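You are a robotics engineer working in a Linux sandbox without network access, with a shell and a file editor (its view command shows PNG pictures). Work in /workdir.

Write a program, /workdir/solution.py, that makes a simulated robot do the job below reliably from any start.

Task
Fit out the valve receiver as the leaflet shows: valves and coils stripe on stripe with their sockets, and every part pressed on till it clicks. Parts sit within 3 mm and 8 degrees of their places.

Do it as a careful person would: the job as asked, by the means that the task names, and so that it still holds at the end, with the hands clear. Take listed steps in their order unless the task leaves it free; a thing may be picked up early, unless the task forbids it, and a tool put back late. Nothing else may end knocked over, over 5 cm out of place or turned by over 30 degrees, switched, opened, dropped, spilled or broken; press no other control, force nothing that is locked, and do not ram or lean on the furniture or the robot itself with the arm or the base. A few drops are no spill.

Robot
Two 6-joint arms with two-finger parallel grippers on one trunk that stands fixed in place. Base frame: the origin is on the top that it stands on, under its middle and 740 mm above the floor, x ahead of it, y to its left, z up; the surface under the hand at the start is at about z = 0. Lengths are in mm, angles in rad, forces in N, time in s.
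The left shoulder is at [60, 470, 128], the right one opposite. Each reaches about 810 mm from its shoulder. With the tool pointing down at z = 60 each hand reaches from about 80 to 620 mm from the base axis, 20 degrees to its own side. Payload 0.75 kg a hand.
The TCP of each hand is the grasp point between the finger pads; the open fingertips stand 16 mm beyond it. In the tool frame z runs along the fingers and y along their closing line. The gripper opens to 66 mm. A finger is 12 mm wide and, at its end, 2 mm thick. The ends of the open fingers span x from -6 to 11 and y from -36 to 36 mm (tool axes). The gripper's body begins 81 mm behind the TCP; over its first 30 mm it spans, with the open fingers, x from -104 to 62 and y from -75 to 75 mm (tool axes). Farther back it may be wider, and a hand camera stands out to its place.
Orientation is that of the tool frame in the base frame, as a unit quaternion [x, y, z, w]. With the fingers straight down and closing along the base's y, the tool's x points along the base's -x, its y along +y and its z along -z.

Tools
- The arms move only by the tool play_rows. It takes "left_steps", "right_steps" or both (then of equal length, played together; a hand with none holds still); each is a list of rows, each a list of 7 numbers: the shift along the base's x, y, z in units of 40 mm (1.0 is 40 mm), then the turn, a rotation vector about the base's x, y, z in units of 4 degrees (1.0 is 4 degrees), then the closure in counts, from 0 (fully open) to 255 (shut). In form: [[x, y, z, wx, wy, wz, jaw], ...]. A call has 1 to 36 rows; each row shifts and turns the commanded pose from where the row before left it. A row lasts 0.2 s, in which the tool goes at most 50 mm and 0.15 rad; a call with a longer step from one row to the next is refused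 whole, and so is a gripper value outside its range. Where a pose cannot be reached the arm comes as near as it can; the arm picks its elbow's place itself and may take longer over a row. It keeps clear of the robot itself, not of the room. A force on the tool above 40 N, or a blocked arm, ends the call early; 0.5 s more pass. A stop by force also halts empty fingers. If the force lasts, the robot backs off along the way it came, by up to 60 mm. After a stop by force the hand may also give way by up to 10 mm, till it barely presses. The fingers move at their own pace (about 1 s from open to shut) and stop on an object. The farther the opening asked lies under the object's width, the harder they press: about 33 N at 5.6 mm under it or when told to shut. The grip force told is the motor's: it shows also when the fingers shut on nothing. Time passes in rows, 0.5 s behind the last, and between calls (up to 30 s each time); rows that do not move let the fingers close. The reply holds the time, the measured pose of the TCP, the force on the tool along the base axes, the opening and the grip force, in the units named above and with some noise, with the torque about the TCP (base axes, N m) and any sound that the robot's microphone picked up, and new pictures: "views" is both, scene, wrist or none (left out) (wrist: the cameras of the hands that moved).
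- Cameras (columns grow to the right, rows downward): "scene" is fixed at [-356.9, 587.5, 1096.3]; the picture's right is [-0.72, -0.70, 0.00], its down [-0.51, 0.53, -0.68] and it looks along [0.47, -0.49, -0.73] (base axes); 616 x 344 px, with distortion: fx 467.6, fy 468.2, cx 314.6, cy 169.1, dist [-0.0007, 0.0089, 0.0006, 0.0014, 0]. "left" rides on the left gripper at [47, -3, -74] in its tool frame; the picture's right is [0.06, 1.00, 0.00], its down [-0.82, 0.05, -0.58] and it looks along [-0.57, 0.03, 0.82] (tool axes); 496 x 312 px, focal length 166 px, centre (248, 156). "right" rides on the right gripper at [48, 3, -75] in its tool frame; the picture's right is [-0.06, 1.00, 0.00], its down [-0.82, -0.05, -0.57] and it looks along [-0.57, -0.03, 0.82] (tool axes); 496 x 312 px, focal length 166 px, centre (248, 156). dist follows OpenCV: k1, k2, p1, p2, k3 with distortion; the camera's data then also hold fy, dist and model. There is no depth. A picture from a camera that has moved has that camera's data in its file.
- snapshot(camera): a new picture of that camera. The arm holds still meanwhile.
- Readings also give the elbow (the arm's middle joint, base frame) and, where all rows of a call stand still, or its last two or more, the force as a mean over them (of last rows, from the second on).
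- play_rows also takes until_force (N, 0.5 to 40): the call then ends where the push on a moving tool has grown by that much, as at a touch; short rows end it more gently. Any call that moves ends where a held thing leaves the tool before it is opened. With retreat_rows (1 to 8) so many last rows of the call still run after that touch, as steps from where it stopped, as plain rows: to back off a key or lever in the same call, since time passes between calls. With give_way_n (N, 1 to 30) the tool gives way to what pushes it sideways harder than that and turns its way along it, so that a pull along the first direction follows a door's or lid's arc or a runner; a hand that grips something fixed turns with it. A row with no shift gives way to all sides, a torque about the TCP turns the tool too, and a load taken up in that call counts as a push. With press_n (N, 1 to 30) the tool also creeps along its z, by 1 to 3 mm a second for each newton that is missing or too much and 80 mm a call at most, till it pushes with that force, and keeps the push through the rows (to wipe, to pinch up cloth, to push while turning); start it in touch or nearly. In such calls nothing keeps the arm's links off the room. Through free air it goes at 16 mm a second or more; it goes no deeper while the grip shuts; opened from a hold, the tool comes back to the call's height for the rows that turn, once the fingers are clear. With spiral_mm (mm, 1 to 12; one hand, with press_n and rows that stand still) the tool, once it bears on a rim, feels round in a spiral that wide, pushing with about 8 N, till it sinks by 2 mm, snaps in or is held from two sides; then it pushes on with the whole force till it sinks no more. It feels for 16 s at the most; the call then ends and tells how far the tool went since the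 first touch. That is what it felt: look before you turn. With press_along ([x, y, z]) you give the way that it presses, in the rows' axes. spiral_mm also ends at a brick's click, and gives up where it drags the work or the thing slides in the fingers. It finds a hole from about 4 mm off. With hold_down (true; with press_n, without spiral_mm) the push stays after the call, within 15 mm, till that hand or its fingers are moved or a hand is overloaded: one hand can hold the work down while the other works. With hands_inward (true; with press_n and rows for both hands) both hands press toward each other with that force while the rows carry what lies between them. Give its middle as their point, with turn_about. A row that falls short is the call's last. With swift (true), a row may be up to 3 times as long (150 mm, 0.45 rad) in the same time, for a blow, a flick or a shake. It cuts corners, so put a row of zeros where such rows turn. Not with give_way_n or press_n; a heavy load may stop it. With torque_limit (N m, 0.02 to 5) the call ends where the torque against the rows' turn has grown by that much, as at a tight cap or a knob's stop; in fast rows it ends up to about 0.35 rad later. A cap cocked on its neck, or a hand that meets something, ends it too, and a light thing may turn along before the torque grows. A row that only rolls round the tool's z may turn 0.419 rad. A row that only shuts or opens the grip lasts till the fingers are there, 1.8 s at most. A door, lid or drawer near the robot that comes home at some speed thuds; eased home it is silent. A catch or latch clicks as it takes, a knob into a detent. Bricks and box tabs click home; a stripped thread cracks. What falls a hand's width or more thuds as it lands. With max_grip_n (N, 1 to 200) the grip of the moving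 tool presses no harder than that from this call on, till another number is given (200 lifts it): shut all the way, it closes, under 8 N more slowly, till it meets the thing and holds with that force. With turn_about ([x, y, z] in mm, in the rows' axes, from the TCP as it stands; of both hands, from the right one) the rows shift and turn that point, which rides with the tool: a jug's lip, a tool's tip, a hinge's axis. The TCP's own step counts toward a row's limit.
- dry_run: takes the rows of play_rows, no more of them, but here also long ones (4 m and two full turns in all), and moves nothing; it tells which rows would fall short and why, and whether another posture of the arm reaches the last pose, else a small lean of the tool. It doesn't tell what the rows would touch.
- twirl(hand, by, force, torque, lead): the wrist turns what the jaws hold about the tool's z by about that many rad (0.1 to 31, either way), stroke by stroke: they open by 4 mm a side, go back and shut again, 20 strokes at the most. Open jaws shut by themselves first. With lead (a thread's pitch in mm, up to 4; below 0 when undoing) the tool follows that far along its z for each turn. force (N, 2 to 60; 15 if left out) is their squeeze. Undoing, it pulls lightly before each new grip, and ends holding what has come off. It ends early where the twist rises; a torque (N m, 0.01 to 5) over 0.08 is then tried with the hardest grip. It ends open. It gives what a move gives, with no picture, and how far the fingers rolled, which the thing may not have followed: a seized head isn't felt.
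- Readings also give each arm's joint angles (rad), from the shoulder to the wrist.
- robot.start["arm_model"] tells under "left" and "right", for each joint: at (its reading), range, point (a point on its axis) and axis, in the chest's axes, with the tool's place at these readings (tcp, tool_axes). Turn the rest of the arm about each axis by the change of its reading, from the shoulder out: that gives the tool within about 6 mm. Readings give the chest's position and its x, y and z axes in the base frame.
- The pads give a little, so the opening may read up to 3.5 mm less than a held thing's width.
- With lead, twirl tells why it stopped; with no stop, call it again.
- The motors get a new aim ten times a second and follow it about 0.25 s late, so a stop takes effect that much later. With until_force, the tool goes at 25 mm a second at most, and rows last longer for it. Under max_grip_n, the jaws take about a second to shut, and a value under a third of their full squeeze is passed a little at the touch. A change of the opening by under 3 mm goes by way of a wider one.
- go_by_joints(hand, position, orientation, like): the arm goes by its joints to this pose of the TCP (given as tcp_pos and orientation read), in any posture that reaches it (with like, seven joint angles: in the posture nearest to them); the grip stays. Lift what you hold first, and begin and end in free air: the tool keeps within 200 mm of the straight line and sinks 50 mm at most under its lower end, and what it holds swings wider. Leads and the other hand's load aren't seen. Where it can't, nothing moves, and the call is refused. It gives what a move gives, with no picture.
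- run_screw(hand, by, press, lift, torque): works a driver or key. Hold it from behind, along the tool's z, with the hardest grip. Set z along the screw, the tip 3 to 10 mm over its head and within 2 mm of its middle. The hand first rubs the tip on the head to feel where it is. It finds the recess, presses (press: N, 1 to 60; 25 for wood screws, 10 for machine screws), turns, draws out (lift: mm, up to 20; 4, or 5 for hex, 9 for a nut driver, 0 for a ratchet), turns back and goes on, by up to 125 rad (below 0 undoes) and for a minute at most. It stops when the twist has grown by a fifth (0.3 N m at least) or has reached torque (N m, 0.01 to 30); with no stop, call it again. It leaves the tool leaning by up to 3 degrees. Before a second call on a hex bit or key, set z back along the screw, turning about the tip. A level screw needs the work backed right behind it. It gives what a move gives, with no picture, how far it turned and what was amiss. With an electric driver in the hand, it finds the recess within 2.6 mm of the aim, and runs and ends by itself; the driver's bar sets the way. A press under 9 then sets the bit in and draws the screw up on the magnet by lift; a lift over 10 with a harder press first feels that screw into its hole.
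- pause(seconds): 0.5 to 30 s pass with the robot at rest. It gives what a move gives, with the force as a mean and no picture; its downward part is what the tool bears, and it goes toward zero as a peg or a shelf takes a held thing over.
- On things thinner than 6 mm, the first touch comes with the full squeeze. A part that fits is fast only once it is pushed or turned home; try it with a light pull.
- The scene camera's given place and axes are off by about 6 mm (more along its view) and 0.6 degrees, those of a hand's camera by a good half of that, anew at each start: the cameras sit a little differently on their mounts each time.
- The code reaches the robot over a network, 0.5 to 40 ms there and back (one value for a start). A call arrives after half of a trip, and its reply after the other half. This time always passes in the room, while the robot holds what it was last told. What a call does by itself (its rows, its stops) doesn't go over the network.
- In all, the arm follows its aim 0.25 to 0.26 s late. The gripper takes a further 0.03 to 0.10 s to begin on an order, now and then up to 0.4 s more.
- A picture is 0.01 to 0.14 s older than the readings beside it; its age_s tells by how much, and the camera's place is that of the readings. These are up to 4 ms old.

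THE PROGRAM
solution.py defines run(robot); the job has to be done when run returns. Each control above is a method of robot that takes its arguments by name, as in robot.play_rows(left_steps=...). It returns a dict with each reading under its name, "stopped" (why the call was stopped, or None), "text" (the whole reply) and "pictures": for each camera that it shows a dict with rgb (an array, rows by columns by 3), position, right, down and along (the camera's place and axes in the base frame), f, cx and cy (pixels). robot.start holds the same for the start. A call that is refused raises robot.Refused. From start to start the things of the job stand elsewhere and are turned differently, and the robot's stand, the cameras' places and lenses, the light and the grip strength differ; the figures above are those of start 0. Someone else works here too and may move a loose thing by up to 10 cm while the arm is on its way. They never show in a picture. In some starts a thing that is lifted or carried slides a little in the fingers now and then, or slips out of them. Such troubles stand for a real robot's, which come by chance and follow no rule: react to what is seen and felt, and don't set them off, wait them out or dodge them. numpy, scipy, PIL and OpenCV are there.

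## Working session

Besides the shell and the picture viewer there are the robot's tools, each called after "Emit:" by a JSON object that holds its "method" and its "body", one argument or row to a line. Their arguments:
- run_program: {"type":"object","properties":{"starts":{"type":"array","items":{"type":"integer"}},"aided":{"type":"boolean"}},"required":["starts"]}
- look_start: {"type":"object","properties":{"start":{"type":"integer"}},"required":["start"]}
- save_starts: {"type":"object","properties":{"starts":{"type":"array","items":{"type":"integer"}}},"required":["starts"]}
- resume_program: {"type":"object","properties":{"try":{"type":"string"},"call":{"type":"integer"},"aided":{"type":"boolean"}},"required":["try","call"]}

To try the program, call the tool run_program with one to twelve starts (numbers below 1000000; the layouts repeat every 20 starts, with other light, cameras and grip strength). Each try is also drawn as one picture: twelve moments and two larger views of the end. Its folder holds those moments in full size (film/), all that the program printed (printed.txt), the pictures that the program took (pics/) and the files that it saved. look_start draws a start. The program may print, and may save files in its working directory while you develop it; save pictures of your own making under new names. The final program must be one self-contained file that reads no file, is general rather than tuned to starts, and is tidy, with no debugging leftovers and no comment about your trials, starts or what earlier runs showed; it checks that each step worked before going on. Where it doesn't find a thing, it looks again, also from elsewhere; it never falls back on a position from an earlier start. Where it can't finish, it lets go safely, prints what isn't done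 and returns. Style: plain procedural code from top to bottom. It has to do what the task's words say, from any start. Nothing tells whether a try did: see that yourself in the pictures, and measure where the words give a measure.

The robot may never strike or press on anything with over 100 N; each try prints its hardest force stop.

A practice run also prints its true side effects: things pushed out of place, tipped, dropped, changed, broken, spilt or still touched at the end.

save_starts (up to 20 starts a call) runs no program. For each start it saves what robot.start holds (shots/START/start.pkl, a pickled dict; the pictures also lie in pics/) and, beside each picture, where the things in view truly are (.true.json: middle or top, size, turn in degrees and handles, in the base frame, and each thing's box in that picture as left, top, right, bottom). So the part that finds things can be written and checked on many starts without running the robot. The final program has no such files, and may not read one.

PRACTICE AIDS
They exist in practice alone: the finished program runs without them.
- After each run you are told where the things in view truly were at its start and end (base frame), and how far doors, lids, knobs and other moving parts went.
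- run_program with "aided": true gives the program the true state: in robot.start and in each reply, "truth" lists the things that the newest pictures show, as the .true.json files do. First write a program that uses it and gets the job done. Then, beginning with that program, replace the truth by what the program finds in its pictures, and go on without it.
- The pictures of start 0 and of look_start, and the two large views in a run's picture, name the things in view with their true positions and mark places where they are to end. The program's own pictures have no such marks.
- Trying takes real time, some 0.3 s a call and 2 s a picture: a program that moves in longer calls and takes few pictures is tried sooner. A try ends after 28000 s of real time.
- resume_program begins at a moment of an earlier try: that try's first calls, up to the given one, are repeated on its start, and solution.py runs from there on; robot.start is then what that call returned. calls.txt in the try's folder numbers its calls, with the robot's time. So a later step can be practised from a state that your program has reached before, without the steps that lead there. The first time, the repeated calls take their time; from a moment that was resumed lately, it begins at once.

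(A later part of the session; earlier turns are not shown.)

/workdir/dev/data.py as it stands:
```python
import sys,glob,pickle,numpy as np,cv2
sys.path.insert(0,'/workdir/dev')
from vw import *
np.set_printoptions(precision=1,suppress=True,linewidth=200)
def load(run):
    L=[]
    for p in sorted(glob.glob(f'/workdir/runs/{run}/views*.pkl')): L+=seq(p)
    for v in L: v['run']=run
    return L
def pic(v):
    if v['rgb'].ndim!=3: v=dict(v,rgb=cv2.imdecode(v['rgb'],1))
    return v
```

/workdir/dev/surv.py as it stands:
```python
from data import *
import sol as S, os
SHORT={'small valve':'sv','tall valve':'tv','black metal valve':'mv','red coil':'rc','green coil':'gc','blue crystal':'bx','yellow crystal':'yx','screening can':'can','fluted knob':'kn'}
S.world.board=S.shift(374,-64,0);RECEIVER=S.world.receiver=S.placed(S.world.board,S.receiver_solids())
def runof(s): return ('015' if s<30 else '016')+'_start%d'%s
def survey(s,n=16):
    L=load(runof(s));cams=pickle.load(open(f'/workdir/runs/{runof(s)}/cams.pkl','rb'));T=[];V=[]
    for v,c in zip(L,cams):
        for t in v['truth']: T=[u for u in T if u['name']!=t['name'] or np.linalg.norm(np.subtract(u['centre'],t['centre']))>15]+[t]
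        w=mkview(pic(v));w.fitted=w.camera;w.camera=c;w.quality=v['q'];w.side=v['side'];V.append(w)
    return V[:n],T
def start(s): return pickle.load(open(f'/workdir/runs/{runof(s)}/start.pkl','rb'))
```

View /workdir/v/a.png

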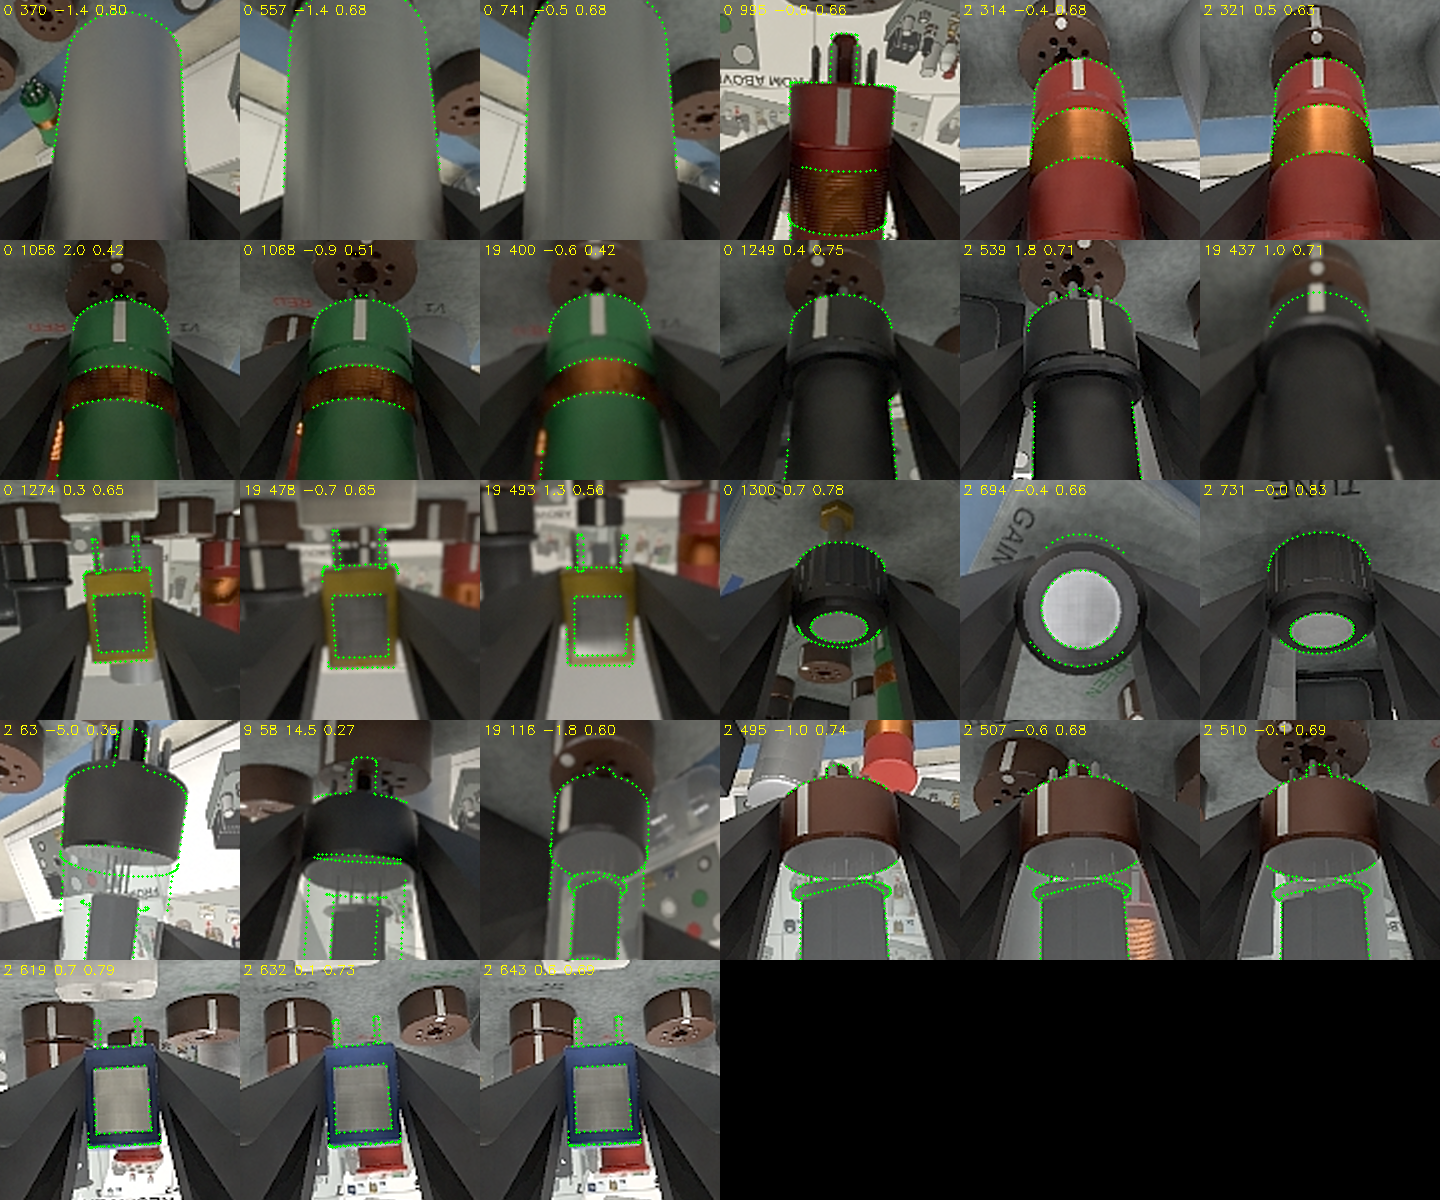

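```bash
cd /workdir; f=runs/014_start2/notes.txt; awk '$2>=508 && $2<=527' $f | cut -c1-140; echo; awk '$2>=950 && $2<=966' $f | cut -c1-140; echo; awk '$2>=1168 && $2<=1197' $f | cut -c1-140; grep -h "sink" runs/014*/notes.txt | wc -l; cat > dev/t_moved.py <<'E'
from surv import *
for run in ('014_start0','014_start2','014_start9','014_start19'):
    L=load(run);K=[]
    for d in L:
        for t in d['truth']:
            c=np.array(t['centre']);same=[k for k in K if k['name']==t['name']];cnt=2 if t['name'] in('small valve','screening can','fluted knob') else 1
            near=min(same,key=lambda k:np.linalg.norm(k['c']-c),default=None)
            if near is None or (len(same)<cnt and np.linalg.norm(near['c']-c)>20 and d['n']<60): K.append(dict(name=t['name'],c=c,touched=False));continue
            tip=np.linalg.norm(d['tool'][:3,3]-c)
            if d['held'] and d['held'][0]==t['name'] and tip<70:
                for k in same: k['touched']=k['touched'] or k is near or cnt==1
            if np.linalg.norm(near['c']-c)>8 and not near['touched'] and c[2]<70: print(run,d['n'],d['by'],t['name'],near['c'],'->',c,'tip %.0f'%tip)
            near['c']=c
E
cd dev; python3 t_moved.py
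```

```text
310 508    true held [0.1 2.4 1.1] -165.00 0
310 508 grip 0.33 27.80 [22.9 -0.7 59.0] [-0.36 0.00 -0.93] stripe 2.07
310 508 target 11.85 True [432.6 -11.4 61.0] [0.00 0.00 1.00]
312 512    true held [1.8 1.5 -1.0] -89.00 4
312 512 carried 0.42 0.38 [23.0 -0.5 59.1] [-0.36 -0.00 -0.93] stripe 2.56
314 515    true held [2.4 0.7 -1.5] -89.00 2
314 515 hover 0.36 0.36 [23.0 -0.5 59.1] [-0.36 0.01 -0.93] 2.76
315 517 swoop [0.0 2.4 -10.1] [0.1 0.2 0.3]
316 519 swoop [-0.3 -0.3 -6.0] [-0.1 -0.0 -0.2]
317 520 sink [-0.0 0.2 2.6]
318 522 wiggle [-0.6 -0.4 3.1] [0.2 -0.7 -0.1] [7.70 10.50 1.70] 4.70 []
319 522 !! play_rows None snap
319 523 wiggle [-1.5 -0.3 2.3] [1.0 -1.0 -0.1] [8.20 12.70 6.30] 9.89 [snap]
320 523 !! play_rows None pop
321 524    true held [2.6 1.3 -0.8] -89.00 2
321 524 pressed [snap pop] 0.29 [-0.0 0.1 14.3] [-0.03 -0.02 1.00]
323 527 STEP 5 green coil
323 527 choice green coil 15.90 right (430,-435,22 h-74 l-18 r-14) 63.40

540 950 swoop [-0.9 1.2 -8.6] [-0.1 0.1 -0.2]
541 952 swoop [0.1 -0.2 -4.1] [0.1 -0.0 -0.1]
542 954 sink [-2.7 -1.0 -3.4]
543 955 wiggle [4.3 0.9 5.5] [1.0 -1.0 -0.7] [6.40 6.30 4.70] 1.06 []
544 957 wiggle [3.0 0.6 0.9] [1.1 -1.0 -0.3] [6.20 7.30 4.10] 2.50 []
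545 958 wiggle [3.2 0.8 -0.7] [1.3 -1.7 0.1] [4.30 8.20 11.30] 6.85 []
546 960 wiggle [3.1 0.8 -0.7] [1.8 -2.3 0.4] [5.10 5.80 14.40] 12.91 []
547 961 wiggle [3.2 1.0 -0.5] [2.1 -2.7 1.0] [0.80 2.40 24.30] 19.07 []
549 962    true held [-3.0 -0.9 1.3] -90.00 2
549 962 pressed [] 0.53 [1.8 0.5 -1.4] [-0.04 -0.03 1.00]
551 965 STEP 8 yellow crystal
551 965 choice yellow crystal 2.93 right (536,-303,45 h3 l19 r1) 28.22

685 1168 swoop [-0.1 -0.9 -5.6] [-0.1 0.0 0.1]
686 1170 sink [-0.2 2.4 -15.0]
687 1171 wiggle [-4.0 -0.6 17.8] [-1.7 -1.0 -0.5] [-1.90 2.40 18.80] 0.92 []
688 1172 wiggle [-3.5 -1.1 14.6] [-2.1 -1.2 -0.7] [0.00 0.30 22.80] 3.70 []
689 1174 wiggle [-2.9 0.1 8.3] [-2.4 -1.5 -0.7] [-1.40 0.40 21.00] 3.46 []
690 1176 wiggle [-1.2 1.7 -1.4] [-2.3 -1.2 -0.4] [3.30 -4.70 16.90] -0.26 []
691 1177 wiggle [-0.8 1.4 -2.3] [-3.0 -1.8 -0.3] [5.80 -7.10 21.00] 4.86 []
692 1179 wiggle [-1.7 2.1 -6.4] [-3.5 -2.0 -0.1] [5.70 -9.00 22.80] 6.71 []
694 1180    true held [0.1 0.6 16.6] 51.00 34
694 1180 pressed [] 0.53 [0.6 0.8 9.5] [-0.23 0.40 0.89]
697 1184    true held [-0.1 -2.9 0.8] 55.00 10
697 1184 hover 0.50 0.44 [-0.9 0.6 3.1] [0.51 -0.03 -0.86] 0.00
698 1185 swoop [-0.3 -1.5 -33.3] [5.6 3.3 0.2]
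699 1185 swoop [0.1 -2.3 -34.8] [5.4 3.1 0.2]
700 1186 swoop [0.3 -2.6 -35.0] [5.3 3.0 0.2]
701 1187 swoop [0.5 -3.5 -35.9] [5.1 2.9 0.2]
702 1188 swoop [1.7 -4.6 -35.5] [4.9 2.7 0.2]
702 1188 slide [-1.5 4.3 53.5] [7.50 -12.60 1.00]
703 1189 sink [0.2 -0.2 -30.6]
704 1189 !! play_rows stopped in row 4 (left hand): the force on the tool passed its limit at 40 N (the readings are from after the stop); t
704 1190 sink [-6.8 9.7 -21.7]
705 1192 sink [-9.0 13.5 -16.4]
706 1193 wiggle [10.5 -15.9 21.9] [-16.2 -9.1 -0.2] [4.30 -8.50 12.10] 3.53 [snap]
708 1194    true held [-0.2 -2.6 -1.0] 54.00 19
708 1194 pressed [snap] 0.63 [11.1 -17.4 22.9] [-0.19 0.34 0.92]
710 1197 STEP 11 fluted knob
710 1197 choice fluted knob 0.76 right (228,53,34 h60 l20 r0) 7.22
266
014_start0 16 look_over folded blue t-shirt [583. 387.  29.] -> [588. 393.  10.] tip 252
014_start0 31 look_over folded blue t-shirt [588. 393.  10.] -> [583. 387.  29.] tip 815
014_start0 34 move_part folded blue t-shirt [583. 387.  29.] -> [588. 393.  10.] tip 263
014_start0 36 look_over folded blue t-shirt [588. 393.  10.] -> [583. 387.  29.] tip 192
014_start0 36 look_over folded blue t-shirt [583. 387.  29.] -> [588. 393.  10.] tip 212
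014_start0 38 look_over folded blue t-shirt [588. 393.  10.] -> [583. 387.  29.] tip 217
014_start0 38 look_over folded blue t-shirt [583. 387.  29.] -> [588. 393.  10.] tip 234
014_start0 41 look_over folded blue t-shirt [588. 393.  10.] -> [583. 387.  29.] tip 231
014_start0 41 look_over folded blue t-shirt [583. 387.  29.] -> [588. 393.  10.] tip 248
014_start0 46 move_part folded blue t-shirt [588. 393.  10.] -> [583. 387.  29.] tip 250
014_start0 46 move_part folded blue t-shirt [583. 387.  29.] -> [588. 393.  10.] tip 262
014_start0 48 look_over folded blue t-shirt [588. 393.  10.] -> [583. 387.  29.] tip 190
014_start0 48 look_over folded blue t-shirt [583. 387.  29.] -> [588. 393.  10.] tip 210
014_start0 50 look_over folded blue t-shirt [588. 393.  10.] -> [583. 387.  29.] tip 217
014_start0 50 look_over folded blue t-shirt [583. 387.  29.] -> [588. 393.  10.] tip 234
014_start0 53 look_over folded blue t-shirt [588. 393.  10.] -> [583. 387.  29.] tip 232
014_start0 53 look_over folded blue t-shirt [583. 387.  29.] -> [588. 393.  10.] tip 249
014_start0 58 move_part folded blue t-shirt [588. 393.  10.] -> [583. 387.  29.] tip 252
014_start0 60 look_over folded blue t-shirt [583. 387.  29.] -> [588. 393.  10.] tip 230
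014_start0 62 look_over folded blue t-shirt [588. 393.  10.] -> [583. 387.  29.] tip 250
014_start0 62 look_over folded blue t-shirt [583. 387.  29.] -> [588. 393.  10.] tip 265
014_start0 64 look_over folded blue t-shirt [588. 393.  10.] -> [583. 387.  29.] tip 231
014_start0 64 look_over folded blue t-shirt [583. 387.  29.] -> [588. 393.  10.] tip 249
014_start0 69 move_part folded blue t-shirt [588. 393.  10.] -> [583. 387.  29.] tip 252
014_start0 71 look_over folded blue t-shirt [583. 387.  29.] -> [588. 393.  10.] tip 211
014_start0 73 look_over folded blue t-shirt [588. 393.  10.] -> [583. 387.  29.] tip 215
014_start0 73 look_over folded blue t-shirt [583. 387.  29.] -> [588. 393.  10.] tip 232
014_start0 76 look_over folded blue t-shirt [588. 393.  10.] -> [583. 387.  29.] tip 233
014_start0 76 look_over folded blue t-shirt [583. 387.  29.] -> [588. 393.  10.] tip 250
014_start0 81 move_part folded blue t-shirt [588. 393.  10.] -> [583. 387.  29.] tip 251
014_start0 81 move_part folded blue t-shirt [583. 387.  29.] -> [588. 393.  10.] tip 263
014_start0 83 look_over folded blue t-shirt [588. 393.  10.] -> [583. 387.  29.] tip 192
014_start0 83 look_over folded blue t-shirt [583. 387.  29.] -> [588. 393.  10.] tip 212
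014_start0 85 look_over folded blue t-shirt [588. 393.  10.] -> [583. 387.  29.] tip 215
014_start0 85 look_over folded blue t-shirt [583. 387.  29.] -> [588. 393.  10.] tip 232
014_start0 88 look_over folded blue t-shirt [588. 393.  10.] -> [583. 387.  29.] tip 234
014_start0 88 look_over folded blue t-shirt [583. 387.  29.] -> [588. 393.  10.] tip 251
014_start0 93 move_part folded blue t-shirt [588. 393.  10.] -> [583. 387.  29.] tip 252
014_start0 95 look_over folded blue t-shirt [583. 387.  29.] -> [588. 393.  10.] tip 227
014_start0 97 look_over folded blue t-shirt [588. 393.  10.] -> [583. 387.  29.] tip 253
014_start0 97 look_over folded blue t-shirt [583. 387.  29.] -> [588. 393.  10.] tip 268
014_start0 99 look_over folded blue t-shirt [588. 393.  10.] -> [583. 387.  29.] tip 229
014_start0 99 look_over folded blue t-shirt [583. 387.  29.] -> [588. 393.  10.] tip 246
014_start0 104 move_part folded blue t-shirt [588. 393.  10.] -> [583. 387.  29.] tip 251
014_start0 106 look_over folded blue t-shirt [583. 387.  29.] -> [588. 393.  10.] tip 228
014_start0 108 look_over folded blue t-shirt [588. 393.  10.] -> [583. 387.  29.] tip 252
014_start0 108 look_over folded blue t-shirt [583. 387.  29.] -> [588. 393.  10.] tip 267
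014_start0 110 look_over folded blue t-shirt [588. 393.  10.] -> [583. 387.  29.] tip 230
014_start0 110 look_over folded blue t-shirt [583. 387.  29.] -> [588. 393.  10.] tip 247
014_start0 115 move_part folded blue t-shirt [588. 393.  10.] -> [583. 387.  29.] tip 250
014_start0 115 move_part folded blue t-shirt [583. 387.  29.] -> [588. 393.  10.] tip 262
014_start0 117 look_over folded blue t-shirt [588. 393.  10.] -> [583. 387.  29.] tip 190
014_start0 117 look_over folded blue t-shirt [583. 387.  29.] -> [588. 393.  10.] tip 210
014_start0 119 look_over folded blue t-shirt [588. 393.  10.] -> [583. 387.  29.] tip 218
014_start0 119 look_over folded blue t-shirt [583. 387.  29.] -> [588. 393.  10.] tip 235
014_start0 122 look_over folded blue t-shirt [588. 393.  10.] -> [583. 387.  29.] tip 231
014_start0 122 look_over folded blue t-shirt [583. 387.  29.] -> [588. 393.  10.] tip 248
014_start0 127 move_part folded blue t-shirt [588. 393.  10.] -> [583. 387.  29.] tip 252
014_start0 129 look_over folded blue t-shirt [583. 387.  29.] -> [588. 393.  10.] tip 227
014_start0 131 look_over folded blue t-shirt [588. 393.  10.] -> [583. 387.  29.] tip 191
014_start0 131 look_over folded blue t-shirt [583. 387.  29.] -> [588. 393.  10.] tip 211
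014_start0 134 look_over folded blue t-shirt [588. 393.  10.] -> [583. 387.  29.] tip 231
014_start0 134 look_over folded blue t-shirt [583. 387.  29.] -> [588. 393.  10.] tip 248
014_start0 139 move_part folded blue t-shirt [588. 393.  10.] -> [583. 387.  29.] tip 254
014_start0 141 look_over folded blue t-shirt [583. 387.  29.] -> [588. 393.  10.] tip 226
014_start0 143 look_over folded blue t-shirt [588. 393.  10.] -> [583. 387.  29.] tip 192
014_start0 143 look_over folded blue t-shirt [583. 387.  29.] -> [588. 393.  10.] tip 212
014_start0 146 look_over folded blue t-shirt [588. 393.  10.] -> [583. 387.  29.] tip 232
014_start0 146 look_over folded blue t-shirt [583. 387.  29.] -> [588. 393.  10.] tip 249
014_start0 151 move_part folded blue t-shirt [588. 393.  10.] -> [583. 387.  29.] tip 256
014_start0 153 look_over folded blue t-shirt [583. 387.  29.] -> [588. 393.  10.] tip 226
014_start0 155 look_over folded blue t-shirt [588. 393.  10.] -> [583. 387.  29.] tip 195
014_start0 155 look_over folded blue t-shirt [583. 387.  29.] -> [588. 393.  10.] tip 215
014_start0 158 look_over folded blue t-shirt [588. 393.  10.] -> [583. 387.  29.] tip 231
014_start0 158 look_over folded blue t-shirt [583. 387.  29.] -> [588. 393.  10.] tip 248
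014_start0 163 move_part folded blue t-shirt [588. 393.  10.] -> [583. 387.  29.] tip 253
014_start0 165 look_over folded blue t-shirt [583. 387.  29.] -> [588. 393.  10.] tip 229
014_start0 167 look_over folded blue t-shirt [588. 393.  10.] -> [583. 387.  29.] tip 250
014_start0 167 look_over folded blue t-shirt [583. 387.  29.] -> [588. 393.  10.] tip 265
014_start0 169 look_over folded blue t-shirt [588. 393.  10.] -> [583. 387.  29.] tip 230
014_start0 169 look_over folded blue t-shirt [583. 387.  29.] -> [588. 393.  10.] tip 247
014_start0 174 move_part folded blue t-shirt [588. 393.  10.] -> [583. 387.  29.] tip 250
014_start0 174 move_part folded blue t-shirt [583. 387.  29.] -> [588. 393.  10.] tip 262
014_start0 176 look_over folded blue t-shirt [588. 393.  10.] -> [583. 387.  29.] tip 209
014_start0 176 look_over folded blue t-shirt [583. 387.  29.] -> [588. 393.  10.] tip 226
014_start0 178 look_over folded blue t-shirt [588. 393.  10.] -> [583. 387.  29.] tip 257
014_start0 178 look_over folded blue t-shirt [583. 387.  29.] -> [588. 393.  10.] tip 273
014_start0 180 look_over folded blue t-shirt [588. 393.  10.] -> [583. 387.  29.] tip 228
014_start0 180 look_over folded blue t-shirt [583. 387.  29.] -> [588. 393.  10.] tip 245
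014_start0 185 move_part folded blue t-shirt [588. 393.  10.] -> [583. 387.  29.] tip 249
014_start0 185 move_part folded blue t-shirt [583. 387.  29.] -> [588. 393.  10.] tip 261
014_start0 187 look_over folded blue t-shirt [588. 393.  10.] -> [583. 387.  29.] tip 193
014_start0 187 look_over folded blue t-shirt [583. 387.  29.] -> [588. 393.  10.] tip 213
014_start0 189 look_over folded blue t-shirt [588. 393.  10.] -> [583. 387.  29.] tip 217
014_start0 189 look_over folded blue t-shirt [583. 387.  29.] -> [588. 393.  10.] tip 234
014_start0 192 look_over folded blue t-shirt [588. 393.  10.] -> [583. 387.  29.] tip 233
014_start0 192 look_over folded blue t-shirt [583. 387.  29.] -> [588. 393.  10.] tip 250
014_start0 197 move_part folded blue t-shirt [588. 393.  10.] -> [583. 387.  29.] tip 254
014_start0 199 look_over folded blue t-shirt [583. 387.  29.] -> [588. 393.  10.] tip 225
014_start0 201 look_over folded blue t-shirt [588. 393.  10.] -> [583. 387.  29.] tip 250
014_start0 201 look_over folded blue t-shirt [583. 387.  29.] -> [588. 393.  10.] tip 265
014_start0 203 look_over folded blue t-shirt [588. 393.  10.] -> [583. 387.  29.] tip 233
014_start0 203 look_over folded blue t-shirt [583. 387.  29.] -> [588. 393.  10.] tip 250
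014_start0 208 move_part folded blue t-shirt [588. 393.  10.] -> [583. 387.  29.] tip 253
014_start0 210 look_over folded blue t-shirt [583. 387.  29.] -> [588. 393.  10.] tip 211
014_start0 212 look_over folded blue t-shirt [588. 393.  10.] -> [583. 387.  29.] tip 216
014_start0 212 look_over folded blue t-shirt [583. 387.  29.] -> [588. 393.  10.] tip 233
014_start0 215 look_over folded blue t-shirt [588. 393.  10.] -> [583. 387.  29.] tip 232
014_start0 215 look_over folded blue t-shirt [583. 387.  29.] -> [588. 393.  10.] tip 248
014_start0 220 move_part folded blue t-shirt [588. 393.  10.] -> [583. 387.  29.] tip 252
014_start0 222 look_over folded blue t-shirt [583. 387.  29.] -> [588. 393.  10.] tip 228
014_start0 224 look_over folded blue t-shirt [588. 393.  10.] -> [583. 387.  29.] tip 247
014_start0 224 look_over folded blue t-shirt [583. 387.  29.] -> [588. 393.  10.] tip 262
014_start0 226 look_over folded blue t-shirt [588. 393.  10.] -> [583. 387.  29.] tip 238
014_start0 226 look_over folded blue t-shirt [583. 387.  29.] -> [588. 393.  10.] tip 256
014_start0 231 move_part folded blue t-shirt [588. 393.  10.] -> [583. 387.  29.] tip 254
014_start0 233 look_over folded blue t-shirt [583. 387.  29.] -> [588. 393.  10.] tip 227
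014_start0 235 look_over folded blue t-shirt [588. 393.  10.] -> [583. 387.  29.] tip 253
014_start0 235 look_over folded blue t-shirt [583. 387.  29.] -> [588. 393.  10.] tip 269
014_start0 237 look_over folded blue t-shirt [588. 393.  10.] -> [583. 387.  29.] tip 230
014_start0 237 look_over folded blue t-shirt [583. 387.  29.] -> [588. 393.  10.] tip 247
014_start0 242 move_part folded blue t-shirt [588. 393.  10.] -> [583. 387.  29.] tip 251
014_start0 244 look_over folded blue t-shirt [583. 387.  29.] -> [588. 393.  10.] tip 212
014_start0 246 look_over folded blue t-shirt [588. 393.  10.] -> [583. 387.  29.] tip 216
014_start0 246 look_over folded blue t-shirt [583. 387.  29.] -> [588. 393.  10.] tip 233
014_start0 249 look_over folded blue t-shirt [588. 393.  10.] -> [583. 387.  29.] tip 230
014_start0 249 look_over folded blue t-shirt [583. 387.  29.] -> [588. 393.  10.] tip 246
014_start0 254 move_part folded blue t-shirt [588. 393.  10.] -> [583. 387.  29.] tip 254
014_start0 256 look_over folded blue t-shirt [583. 387.  29.] -> [588. 393.  10.] tip 227
014_start0 258 look_over folded blue t-shirt [588. 393.  10.] -> [583. 387.  29.] tip 193
014_start0 258 look_over folded blue t-shirt [583. 387.  29.] -> [588. 393.  10.] tip 213
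014_start0 261 look_over folded blue t-shirt [588. 393.  10.] -> [583. 387.  29.] tip 232
014_start0 261 look_over folded blue t-shirt [583. 387.  29.] -> [588. 393.  10.] tip 249
014_start0 266 move_part folded blue t-shirt [588. 393.  10.] -> [583. 387.  29.] tip 254
014_start0 268 look_over folded blue t-shirt [583. 387.  29.] -> [588. 393.  10.] tip 227
014_start0 270 look_over folded blue t-shirt [588. 393.  10.] -> [583. 387.  29.] tip 191
014_start0 270 look_over folded blue t-shirt [583. 387.  29.] -> [588. 393.  10.] tip 211
014_start0 273 look_over folded blue t-shirt [588. 393.  10.] -> [583. 387.  29.] tip 231
014_start0 273 look_over folded blue t-shirt [583. 387.  29.] -> [588. 393.  10.] tip 248
014_start0 278 move_part folded blue t-shirt [588. 393.  10.] -> [583. 387.  29.] tip 253
014_start0 280 look_over folded blue t-shirt [583. 387.  29.] -> [588. 393.  10.] tip 226
014_start0 282 look_over folded blue t-shirt [588. 393.  10.] -> [583. 387.  29.] tip 194
014_start0 282 look_over folded blue t-shirt [583. 387.  29.] -> [588. 393.  10.] tip 213
014_start0 285 look_over folded blue t-shirt [588. 393.  10.] -> [583. 387.  29.] tip 230
014_start0 285 look_over folded blue t-shirt [583. 387.  29.] -> [588. 393.  10.] tip 247
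014_start0 290 move_part folded blue t-shirt [588. 393.  10.] -> [583. 387.  29.] tip 254
014_start0 292 look_over folded blue t-shirt [583. 387.  29.] -> [588. 393.  10.] tip 225
014_start0 294 look_over folded blue t-shirt [588. 393.  10.] -> [583. 387.  29.] tip 251
014_start0 294 look_over folded blue t-shirt [583. 387.  29.] -> [588. 393.  10.] tip 266
014_start0 296 look_over folded blue t-shirt [588. 393.  10.] -> [583. 387.  29.] tip 230
014_start0 296 look_over folded blue t-shirt [583. 387.  29.] -> [588. 393.  10.] tip 247
014_start0 301 move_part folded blue t-shirt [588. 393.  10.] -> [583. 387.  29.] tip 254
014_start0 303 look_over folded blue t-shirt [583. 387.  29.] -> [588. 393.  10.] tip 211
014_start0 305 look_over folded blue t-shirt [588. 393.  10.] -> [583. 387.  29.] tip 217
014_start0 305 look_over folded blue t-shirt [583. 387.  29.] -> [588. 393.  10.] tip 234
014_start0 308 look_over folded blue t-shirt [588. 393.  10.] -> [583. 387.  29.] tip 235
014_start0 308 look_over folded blue t-shirt [583. 387.  29.] -> [588. 393.  10.] tip 252
014_start0 313 move_part folded blue t-shirt [588. 393.  10.] -> [583. 387.  29.] tip 255
014_start0 315 look_over folded blue t-shirt [583. 387.  29.] -> [588. 393.  10.] tip 226
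014_start0 317 look_over folded blue t-shirt [588. 393.  10.] -> [583. 387.  29.] tip 249
014_start0 317 look_over folded blue t-shirt [583. 387.  29.] -> [588. 393.  10.] tip 264
014_start0 319 look_over folded blue t-shirt [588. 393.  10.] -> [583. 387.  29.] tip 234
014_start0 319 look_over folded blue t-shirt [583. 387.  29.] -> [588. 393.  10.] tip 251
014_start0 324 move_part folded blue t-shirt [588. 393.  10.] -> [583. 387.  29.] tip 254
014_start0 326 look_over folded blue t-shirt [583. 387.  29.] -> [588. 393.  10.] tip 209
014_start0 328 look_over folded blue t-shirt [588. 393.  10.] -> [583. 387.  29.] tip 217
014_start0 328 look_over folded blue t-shirt [583. 387.  29.] -> [588. 393.  10.] tip 234
014_start0 331 look_over folded blue t-shirt [588. 393.  10.] -> [583. 387.  29.] tip 233
014_start0 331 look_over folded blue t-shirt [583. 387.  29.] -> [588. 393.  10.] tip 250
014_start0 336 move_part folded blue t-shirt [588. 393.  10.] -> [583. 387.  29.] tip 253
014_start0 338 look_over folded blue t-shirt [583. 387.  29.] -> [588. 393.  10.] tip 228
014_start0 340 look_over folded blue t-shirt [588. 393.  10.] -> [583. 387.  29.] tip 247
014_start0 340 look_over folded blue t-shirt [583. 387.  29.] -> [588. 393.  10.] tip 262
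014_start0 342 look_over folded blue t-shirt [588. 393.  10.] -> [583. 387.  29.] tip 236
014_start0 342 look_over folded blue t-shirt [583. 387.  29.] -> [588. 393.  10.] tip 253
014_start0 347 move_part folded blue t-shirt [588. 393.  10.] -> [583. 387.  29.] tip 251
014_start0 349 look_over folded blue t-shirt [583. 387.  29.] -> [588. 393.  10.] tip 228
014_start0 351 look_over folded blue t-shirt [588. 393.  10.] -> [583. 387.  29.] tip 247
014_start0 351 look_over folded blue t-shirt [583. 387.  29.] -> [588. 393.  10.] tip 262
014_start0 353 look_over folded blue t-shirt [588. 393.  10.] -> [583. 387.  29.] tip 236
014_start0 353 look_over folded blue t-shirt [583. 387.  29.] -> [588. 393.  10.] tip 253
014_start0 886 look_over folded blue t-shirt [588. 393.  10.] -> [583. 387.  29.] tip 394
014_start2 3 look_over folded blue t-shirt [582. 387.  29.] -> [588. 394.  10.] tip 311
014_start2 5 look_over folded blue t-shirt [588. 394.  10.] -> [582. 387.  29.] tip 391
014_start2 9 look_over folded blue t-shirt [582. 387.  29.] -> [588. 394.  10.] tip 267
014_start2 26 look_over folded blue t-shirt [588. 394.  10.] -> [582. 387.  29.] tip 608
014_start2 119 look_over folded blue t-shirt [582. 387.  29.] -> [588. 394.  10.] tip 388
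014_start2 121 look_over folded blue t-shirt [588. 394.  10.] -> [582. 387.  29.] tip 397
014_start2 161 move_part folded blue t-shirt [582. 387.  29.] -> [588. 394.  10.] tip 444
014_start2 164 look_over folded blue t-shirt [588. 394.  10.] -> [582. 387.  29.] tip 392
014_start2 215 move_part folded blue t-shirt [582. 387.  29.] -> [588. 394.  10.] tip 239
014_start2 217 pick_up folded blue t-shirt [588. 394.  10.] -> [582. 387.  29.] tip 233
014_start2 217 pick_up folded blue t-shirt [582. 387.  29.] -> [588. 394.  10.] tip 248
014_start2 222 pick_up folded blue t-shirt [588. 394.  10.] -> [582. 387.  29.] tip 237
014_start2 222 pick_up folded blue t-shirt [582. 387.  29.] -> [588. 394.  10.] tip 253
014_start2 234 press_home folded blue t-shirt [588. 394.  10.] -> [582. 387.  29.] tip 377
014_start2 238 move_part folded blue t-shirt [582. 387.  29.] -> [588. 394.  10.] tip 286
014_start2 248 carry folded blue t-shirt [588. 394.  10.] -> [582. 387.  29.] tip 410
014_start2 259 pick_up folded blue t-shirt [582. 387.  29.] -> [588. 394.  10.] tip 422
014_start2 264 pick_up folded blue t-shirt [588. 394.  10.] -> [582. 387.  29.] tip 406
014_start2 264 pick_up folded blue t-shirt [582. 387.  29.] -> [588. 394.  10.] tip 419
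014_start2 284 move_part folded blue t-shirt [588. 394.  10.] -> [582. 387.  29.] tip 689
014_start2 362 move_part yellow crystal [ 535. -301.   20.] -> [ 522. -301.   14.] tip 119
014_start2 366 look_over folded blue t-shirt [582. 387.  29.] -> [588. 394.  10.] tip 868
014_start2 398 look_over folded blue t-shirt [588. 394.  10.] -> [582. 387.  29.] tip 842
014_start2 404 move_part folded blue t-shirt [582. 387.  29.] -> [588. 394.  10.] tip 1024
014_start2 406 pick_up folded blue t-shirt [588. 394.  10.] -> [582. 387.  29.] tip 1022
014_start2 406 pick_up folded blue t-shirt [582. 387.  29.] -> [588. 394.  10.] tip 1030
014_start2 411 move_part folded blue t-shirt [588. 394.  10.] -> [582. 387.  29.] tip 984
014_start2 411 move_part folded blue t-shirt [582. 387.  29.] -> [588. 394.  10.] tip 992
014_start2 414 move_part folded blue t-shirt [588. 394.  10.] -> [582. 387.  29.] tip 1021
014_start2 414 move_part folded blue t-shirt [582. 387.  29.] -> [588. 394.  10.] tip 1029
014_start2 416 pick_up folded blue t-shirt [588. 394.  10.] -> [582. 387.  29.] tip 1024
014_start2 416 pick_up folded blue t-shirt [582. 387.  29.] -> [588. 394.  10.] tip 1031
014_start2 425 move_part folded blue t-shirt [588. 394.  10.] -> [582. 387.  29.] tip 1012
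014_start2 425 move_part folded blue t-shirt [582. 387.  29.] -> [588. 394.  10.] tip 1020
014_start2 427 look_over folded blue t-shirt [588. 394.  10.] -> [582. 387.  29.] tip 1016
014_start2 427 look_over folded blue t-shirt [582. 387.  29.] -> [588. 394.  10.] tip 1026
014_start2 430 look_over folded blue t-shirt [588. 394.  10.] -> [582. 387.  29.] tip 1000
014_start2 430 look_over folded blue t-shirt [582. 387.  29.] -> [588. 394.  10.] tip 1010
014_start2 433 look_over folded blue t-shirt [588. 394.  10.] -> [582. 387.  29.] tip 1042
014_start2 433 look_over folded blue t-shirt [582. 387.  29.] -> [588. 394.  10.] tip 1051
014_start2 436 move_part folded blue t-shirt [588. 394.  10.] -> [582. 387.  29.] tip 574
014_start2 442 look_over folded blue t-shirt [582. 387.  29.] -> [588. 394.  10.] tip 616
014_start2 444 look_over folded blue t-shirt [588. 394.  10.] -> [582. 387.  29.] tip 554
014_start2 444 look_over folded blue t-shirt [582. 387.  29.] -> [588. 394.  10.] tip 567
014_start2 457 carry folded blue t-shirt [588. 394.  10.] -> [582. 387.  29.] tip 404
014_start2 457 carry folded blue t-shirt [582. 387.  29.] -> [588. 394.  10.] tip 417
014_start2 465 move_part folded blue t-shirt [588. 394.  10.] -> [582. 387.  29.] tip 397
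014_start2 468 move_part folded blue t-shirt [582. 387.  29.] -> [588. 394.  10.] tip 433
014_start2 470 pick_up folded blue t-shirt [588. 394.  10.] -> [582. 387.  29.] tip 409
014_start2 470 pick_up folded blue t-shirt [582. 387.  29.] -> [588. 394.  10.] tip 420
014_start2 473 look_over folded blue t-shirt [588. 394.  10.] -> [582. 387.  29.] tip 398
014_start2 672 pick_up folded blue t-shirt [582. 387.  29.] -> [588. 394.  10.] tip 433
014_start2 677 pick_up folded blue t-shirt [588. 394.  10.] -> [582. 387.  29.] tip 424
014_start9 13 look_over folded blue t-shirt [582. 387.  29.] -> [588. 394.  10.] tip 261
014_start9 20 look_over folded blue t-shirt [588. 394.  10.] -> [582. 387.  29.] tip 868
014_start9 43 pick_up blue crystal [203.  30.  10.] -> [196.  29.   5.] tip 86
014_start9 98 look_over folded blue t-shirt [582. 387.  29.] -> [588. 394.  10.] tip 259
014_start9 100 look_over folded blue t-shirt [588. 394.  10.] -> [582. 387.  29.] tip 311
014_start9 131 move_part folded blue t-shirt [582. 387.  29.] -> [588. 394.  10.] tip 251
014_start9 135 look_over folded blue t-shirt [588. 394.  10.] -> [582. 387.  29.] tip 241
014_start9 135 look_over folded blue t-shirt [582. 387.  29.] -> [588. 394.  10.] tip 261
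014_start9 143 move_part folded blue t-shirt [588. 394.  10.] -> [582. 387.  29.] tip 152
014_start9 143 move_part folded blue t-shirt [582. 387.  29.] -> [588. 394.  10.] tip 165
014_start9 145 move_part folded blue t-shirt [588. 394.  10.] -> [582. 387.  29.] tip 150
014_start9 145 move_part folded blue t-shirt [582. 387.  29.] -> [588. 394.  10.] tip 164
014_start9 147 pick_up folded blue t-shirt [588. 394.  10.] -> [582. 387.  29.] tip 168
014_start9 147 pick_up folded blue t-shirt [582. 387.  29.] -> [588. 394.  10.] tip 179
014_start9 153 pick_up folded blue t-shirt [588. 394.  10.] -> [582. 388.  29.] tip 207
014_start9 153 pick_up folded blue t-shirt [582. 388.  29.] -> [588. 394.  10.] tip 223
014_start9 155 carry folded blue t-shirt [588. 394.  10.] -> [582. 388.  29.] tip 255
014_start9 155 carry folded blue t-shirt [582. 388.  29.] -> [588. 394.  10.] tip 269
014_start9 163 move_part folded blue t-shirt [588. 394.  10.] -> [582. 388.  29.] tip 287
014_start9 246 move_part yellow crystal [174. -93.   5.] -> [181. -88.   5.] tip 99
014_start19 13 look_over folded blue t-shirt [583. 387.  29.] -> [588. 393.  10.] tip 253
014_start19 63 press_home folded blue t-shirt [588. 393.  10.] -> [583. 387.  29.] tip 375
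014_start19 74 move_part folded blue t-shirt [583. 387.  29.] -> [588. 393.  10.] tip 316
014_start19 76 look_over folded blue t-shirt [588. 393.  10.] -> [583. 387.  29.] tip 265
014_start19 76 look_over folded blue t-shirt [583. 387.  29.] -> [588. 393.  10.] tip 281
014_start19 80 look_over folded blue t-shirt [588. 393.  10.] -> [583. 387.  29.] tip 355
014_start19 82 look_over folded blue t-shirt [583. 387.  29.] -> [588. 393.  10.] tip 335
014_start19 85 move_part folded blue t-shirt [588. 393.  10.] -> [583. 387.  29.] tip 298
014_start19 85 move_part folded blue t-shirt [583. 387.  29.] -> [588. 393.  10.] tip 309
014_start19 87 pick_up folded blue t-shirt [588. 393.  10.] -> [583. 387.  29.] tip 288
014_start19 87 pick_up folded blue t-shirt [583. 387.  29.] -> [588. 393.  10.] tip 297
014_start19 93 pick_up folded blue t-shirt [588. 393.  10.] -> [583. 387.  29.] tip 324
014_start19 93 pick_up folded blue t-shirt [583. 387.  29.] -> [588. 393.  10.] tip 340
014_start19 96 carry folded blue t-shirt [588. 393.  10.] -> [583. 387.  29.] tip 376
014_start19 216 move_part folded blue t-shirt [583. 387.  29.] -> [588. 393.  10.] tip 240
014_start19 218 pick_up folded blue t-shirt [588. 393.  10.] -> [583. 387.  29.] tip 184
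014_start19 218 pick_up folded blue t-shirt [583. 387.  29.] -> [588. 393.  10.] tip 194
014_start19 223 pick_up folded blue t-shirt [588. 393.  10.] -> [583. 387.  29.] tip 206
014_start19 223 pick_up folded blue t-shirt [583. 387.  29.] -> [588. 393.  10.] tip 220
014_start19 312 move_part folded blue t-shirt [588. 393.  10.] -> [583. 387.  29.] tip 660
```

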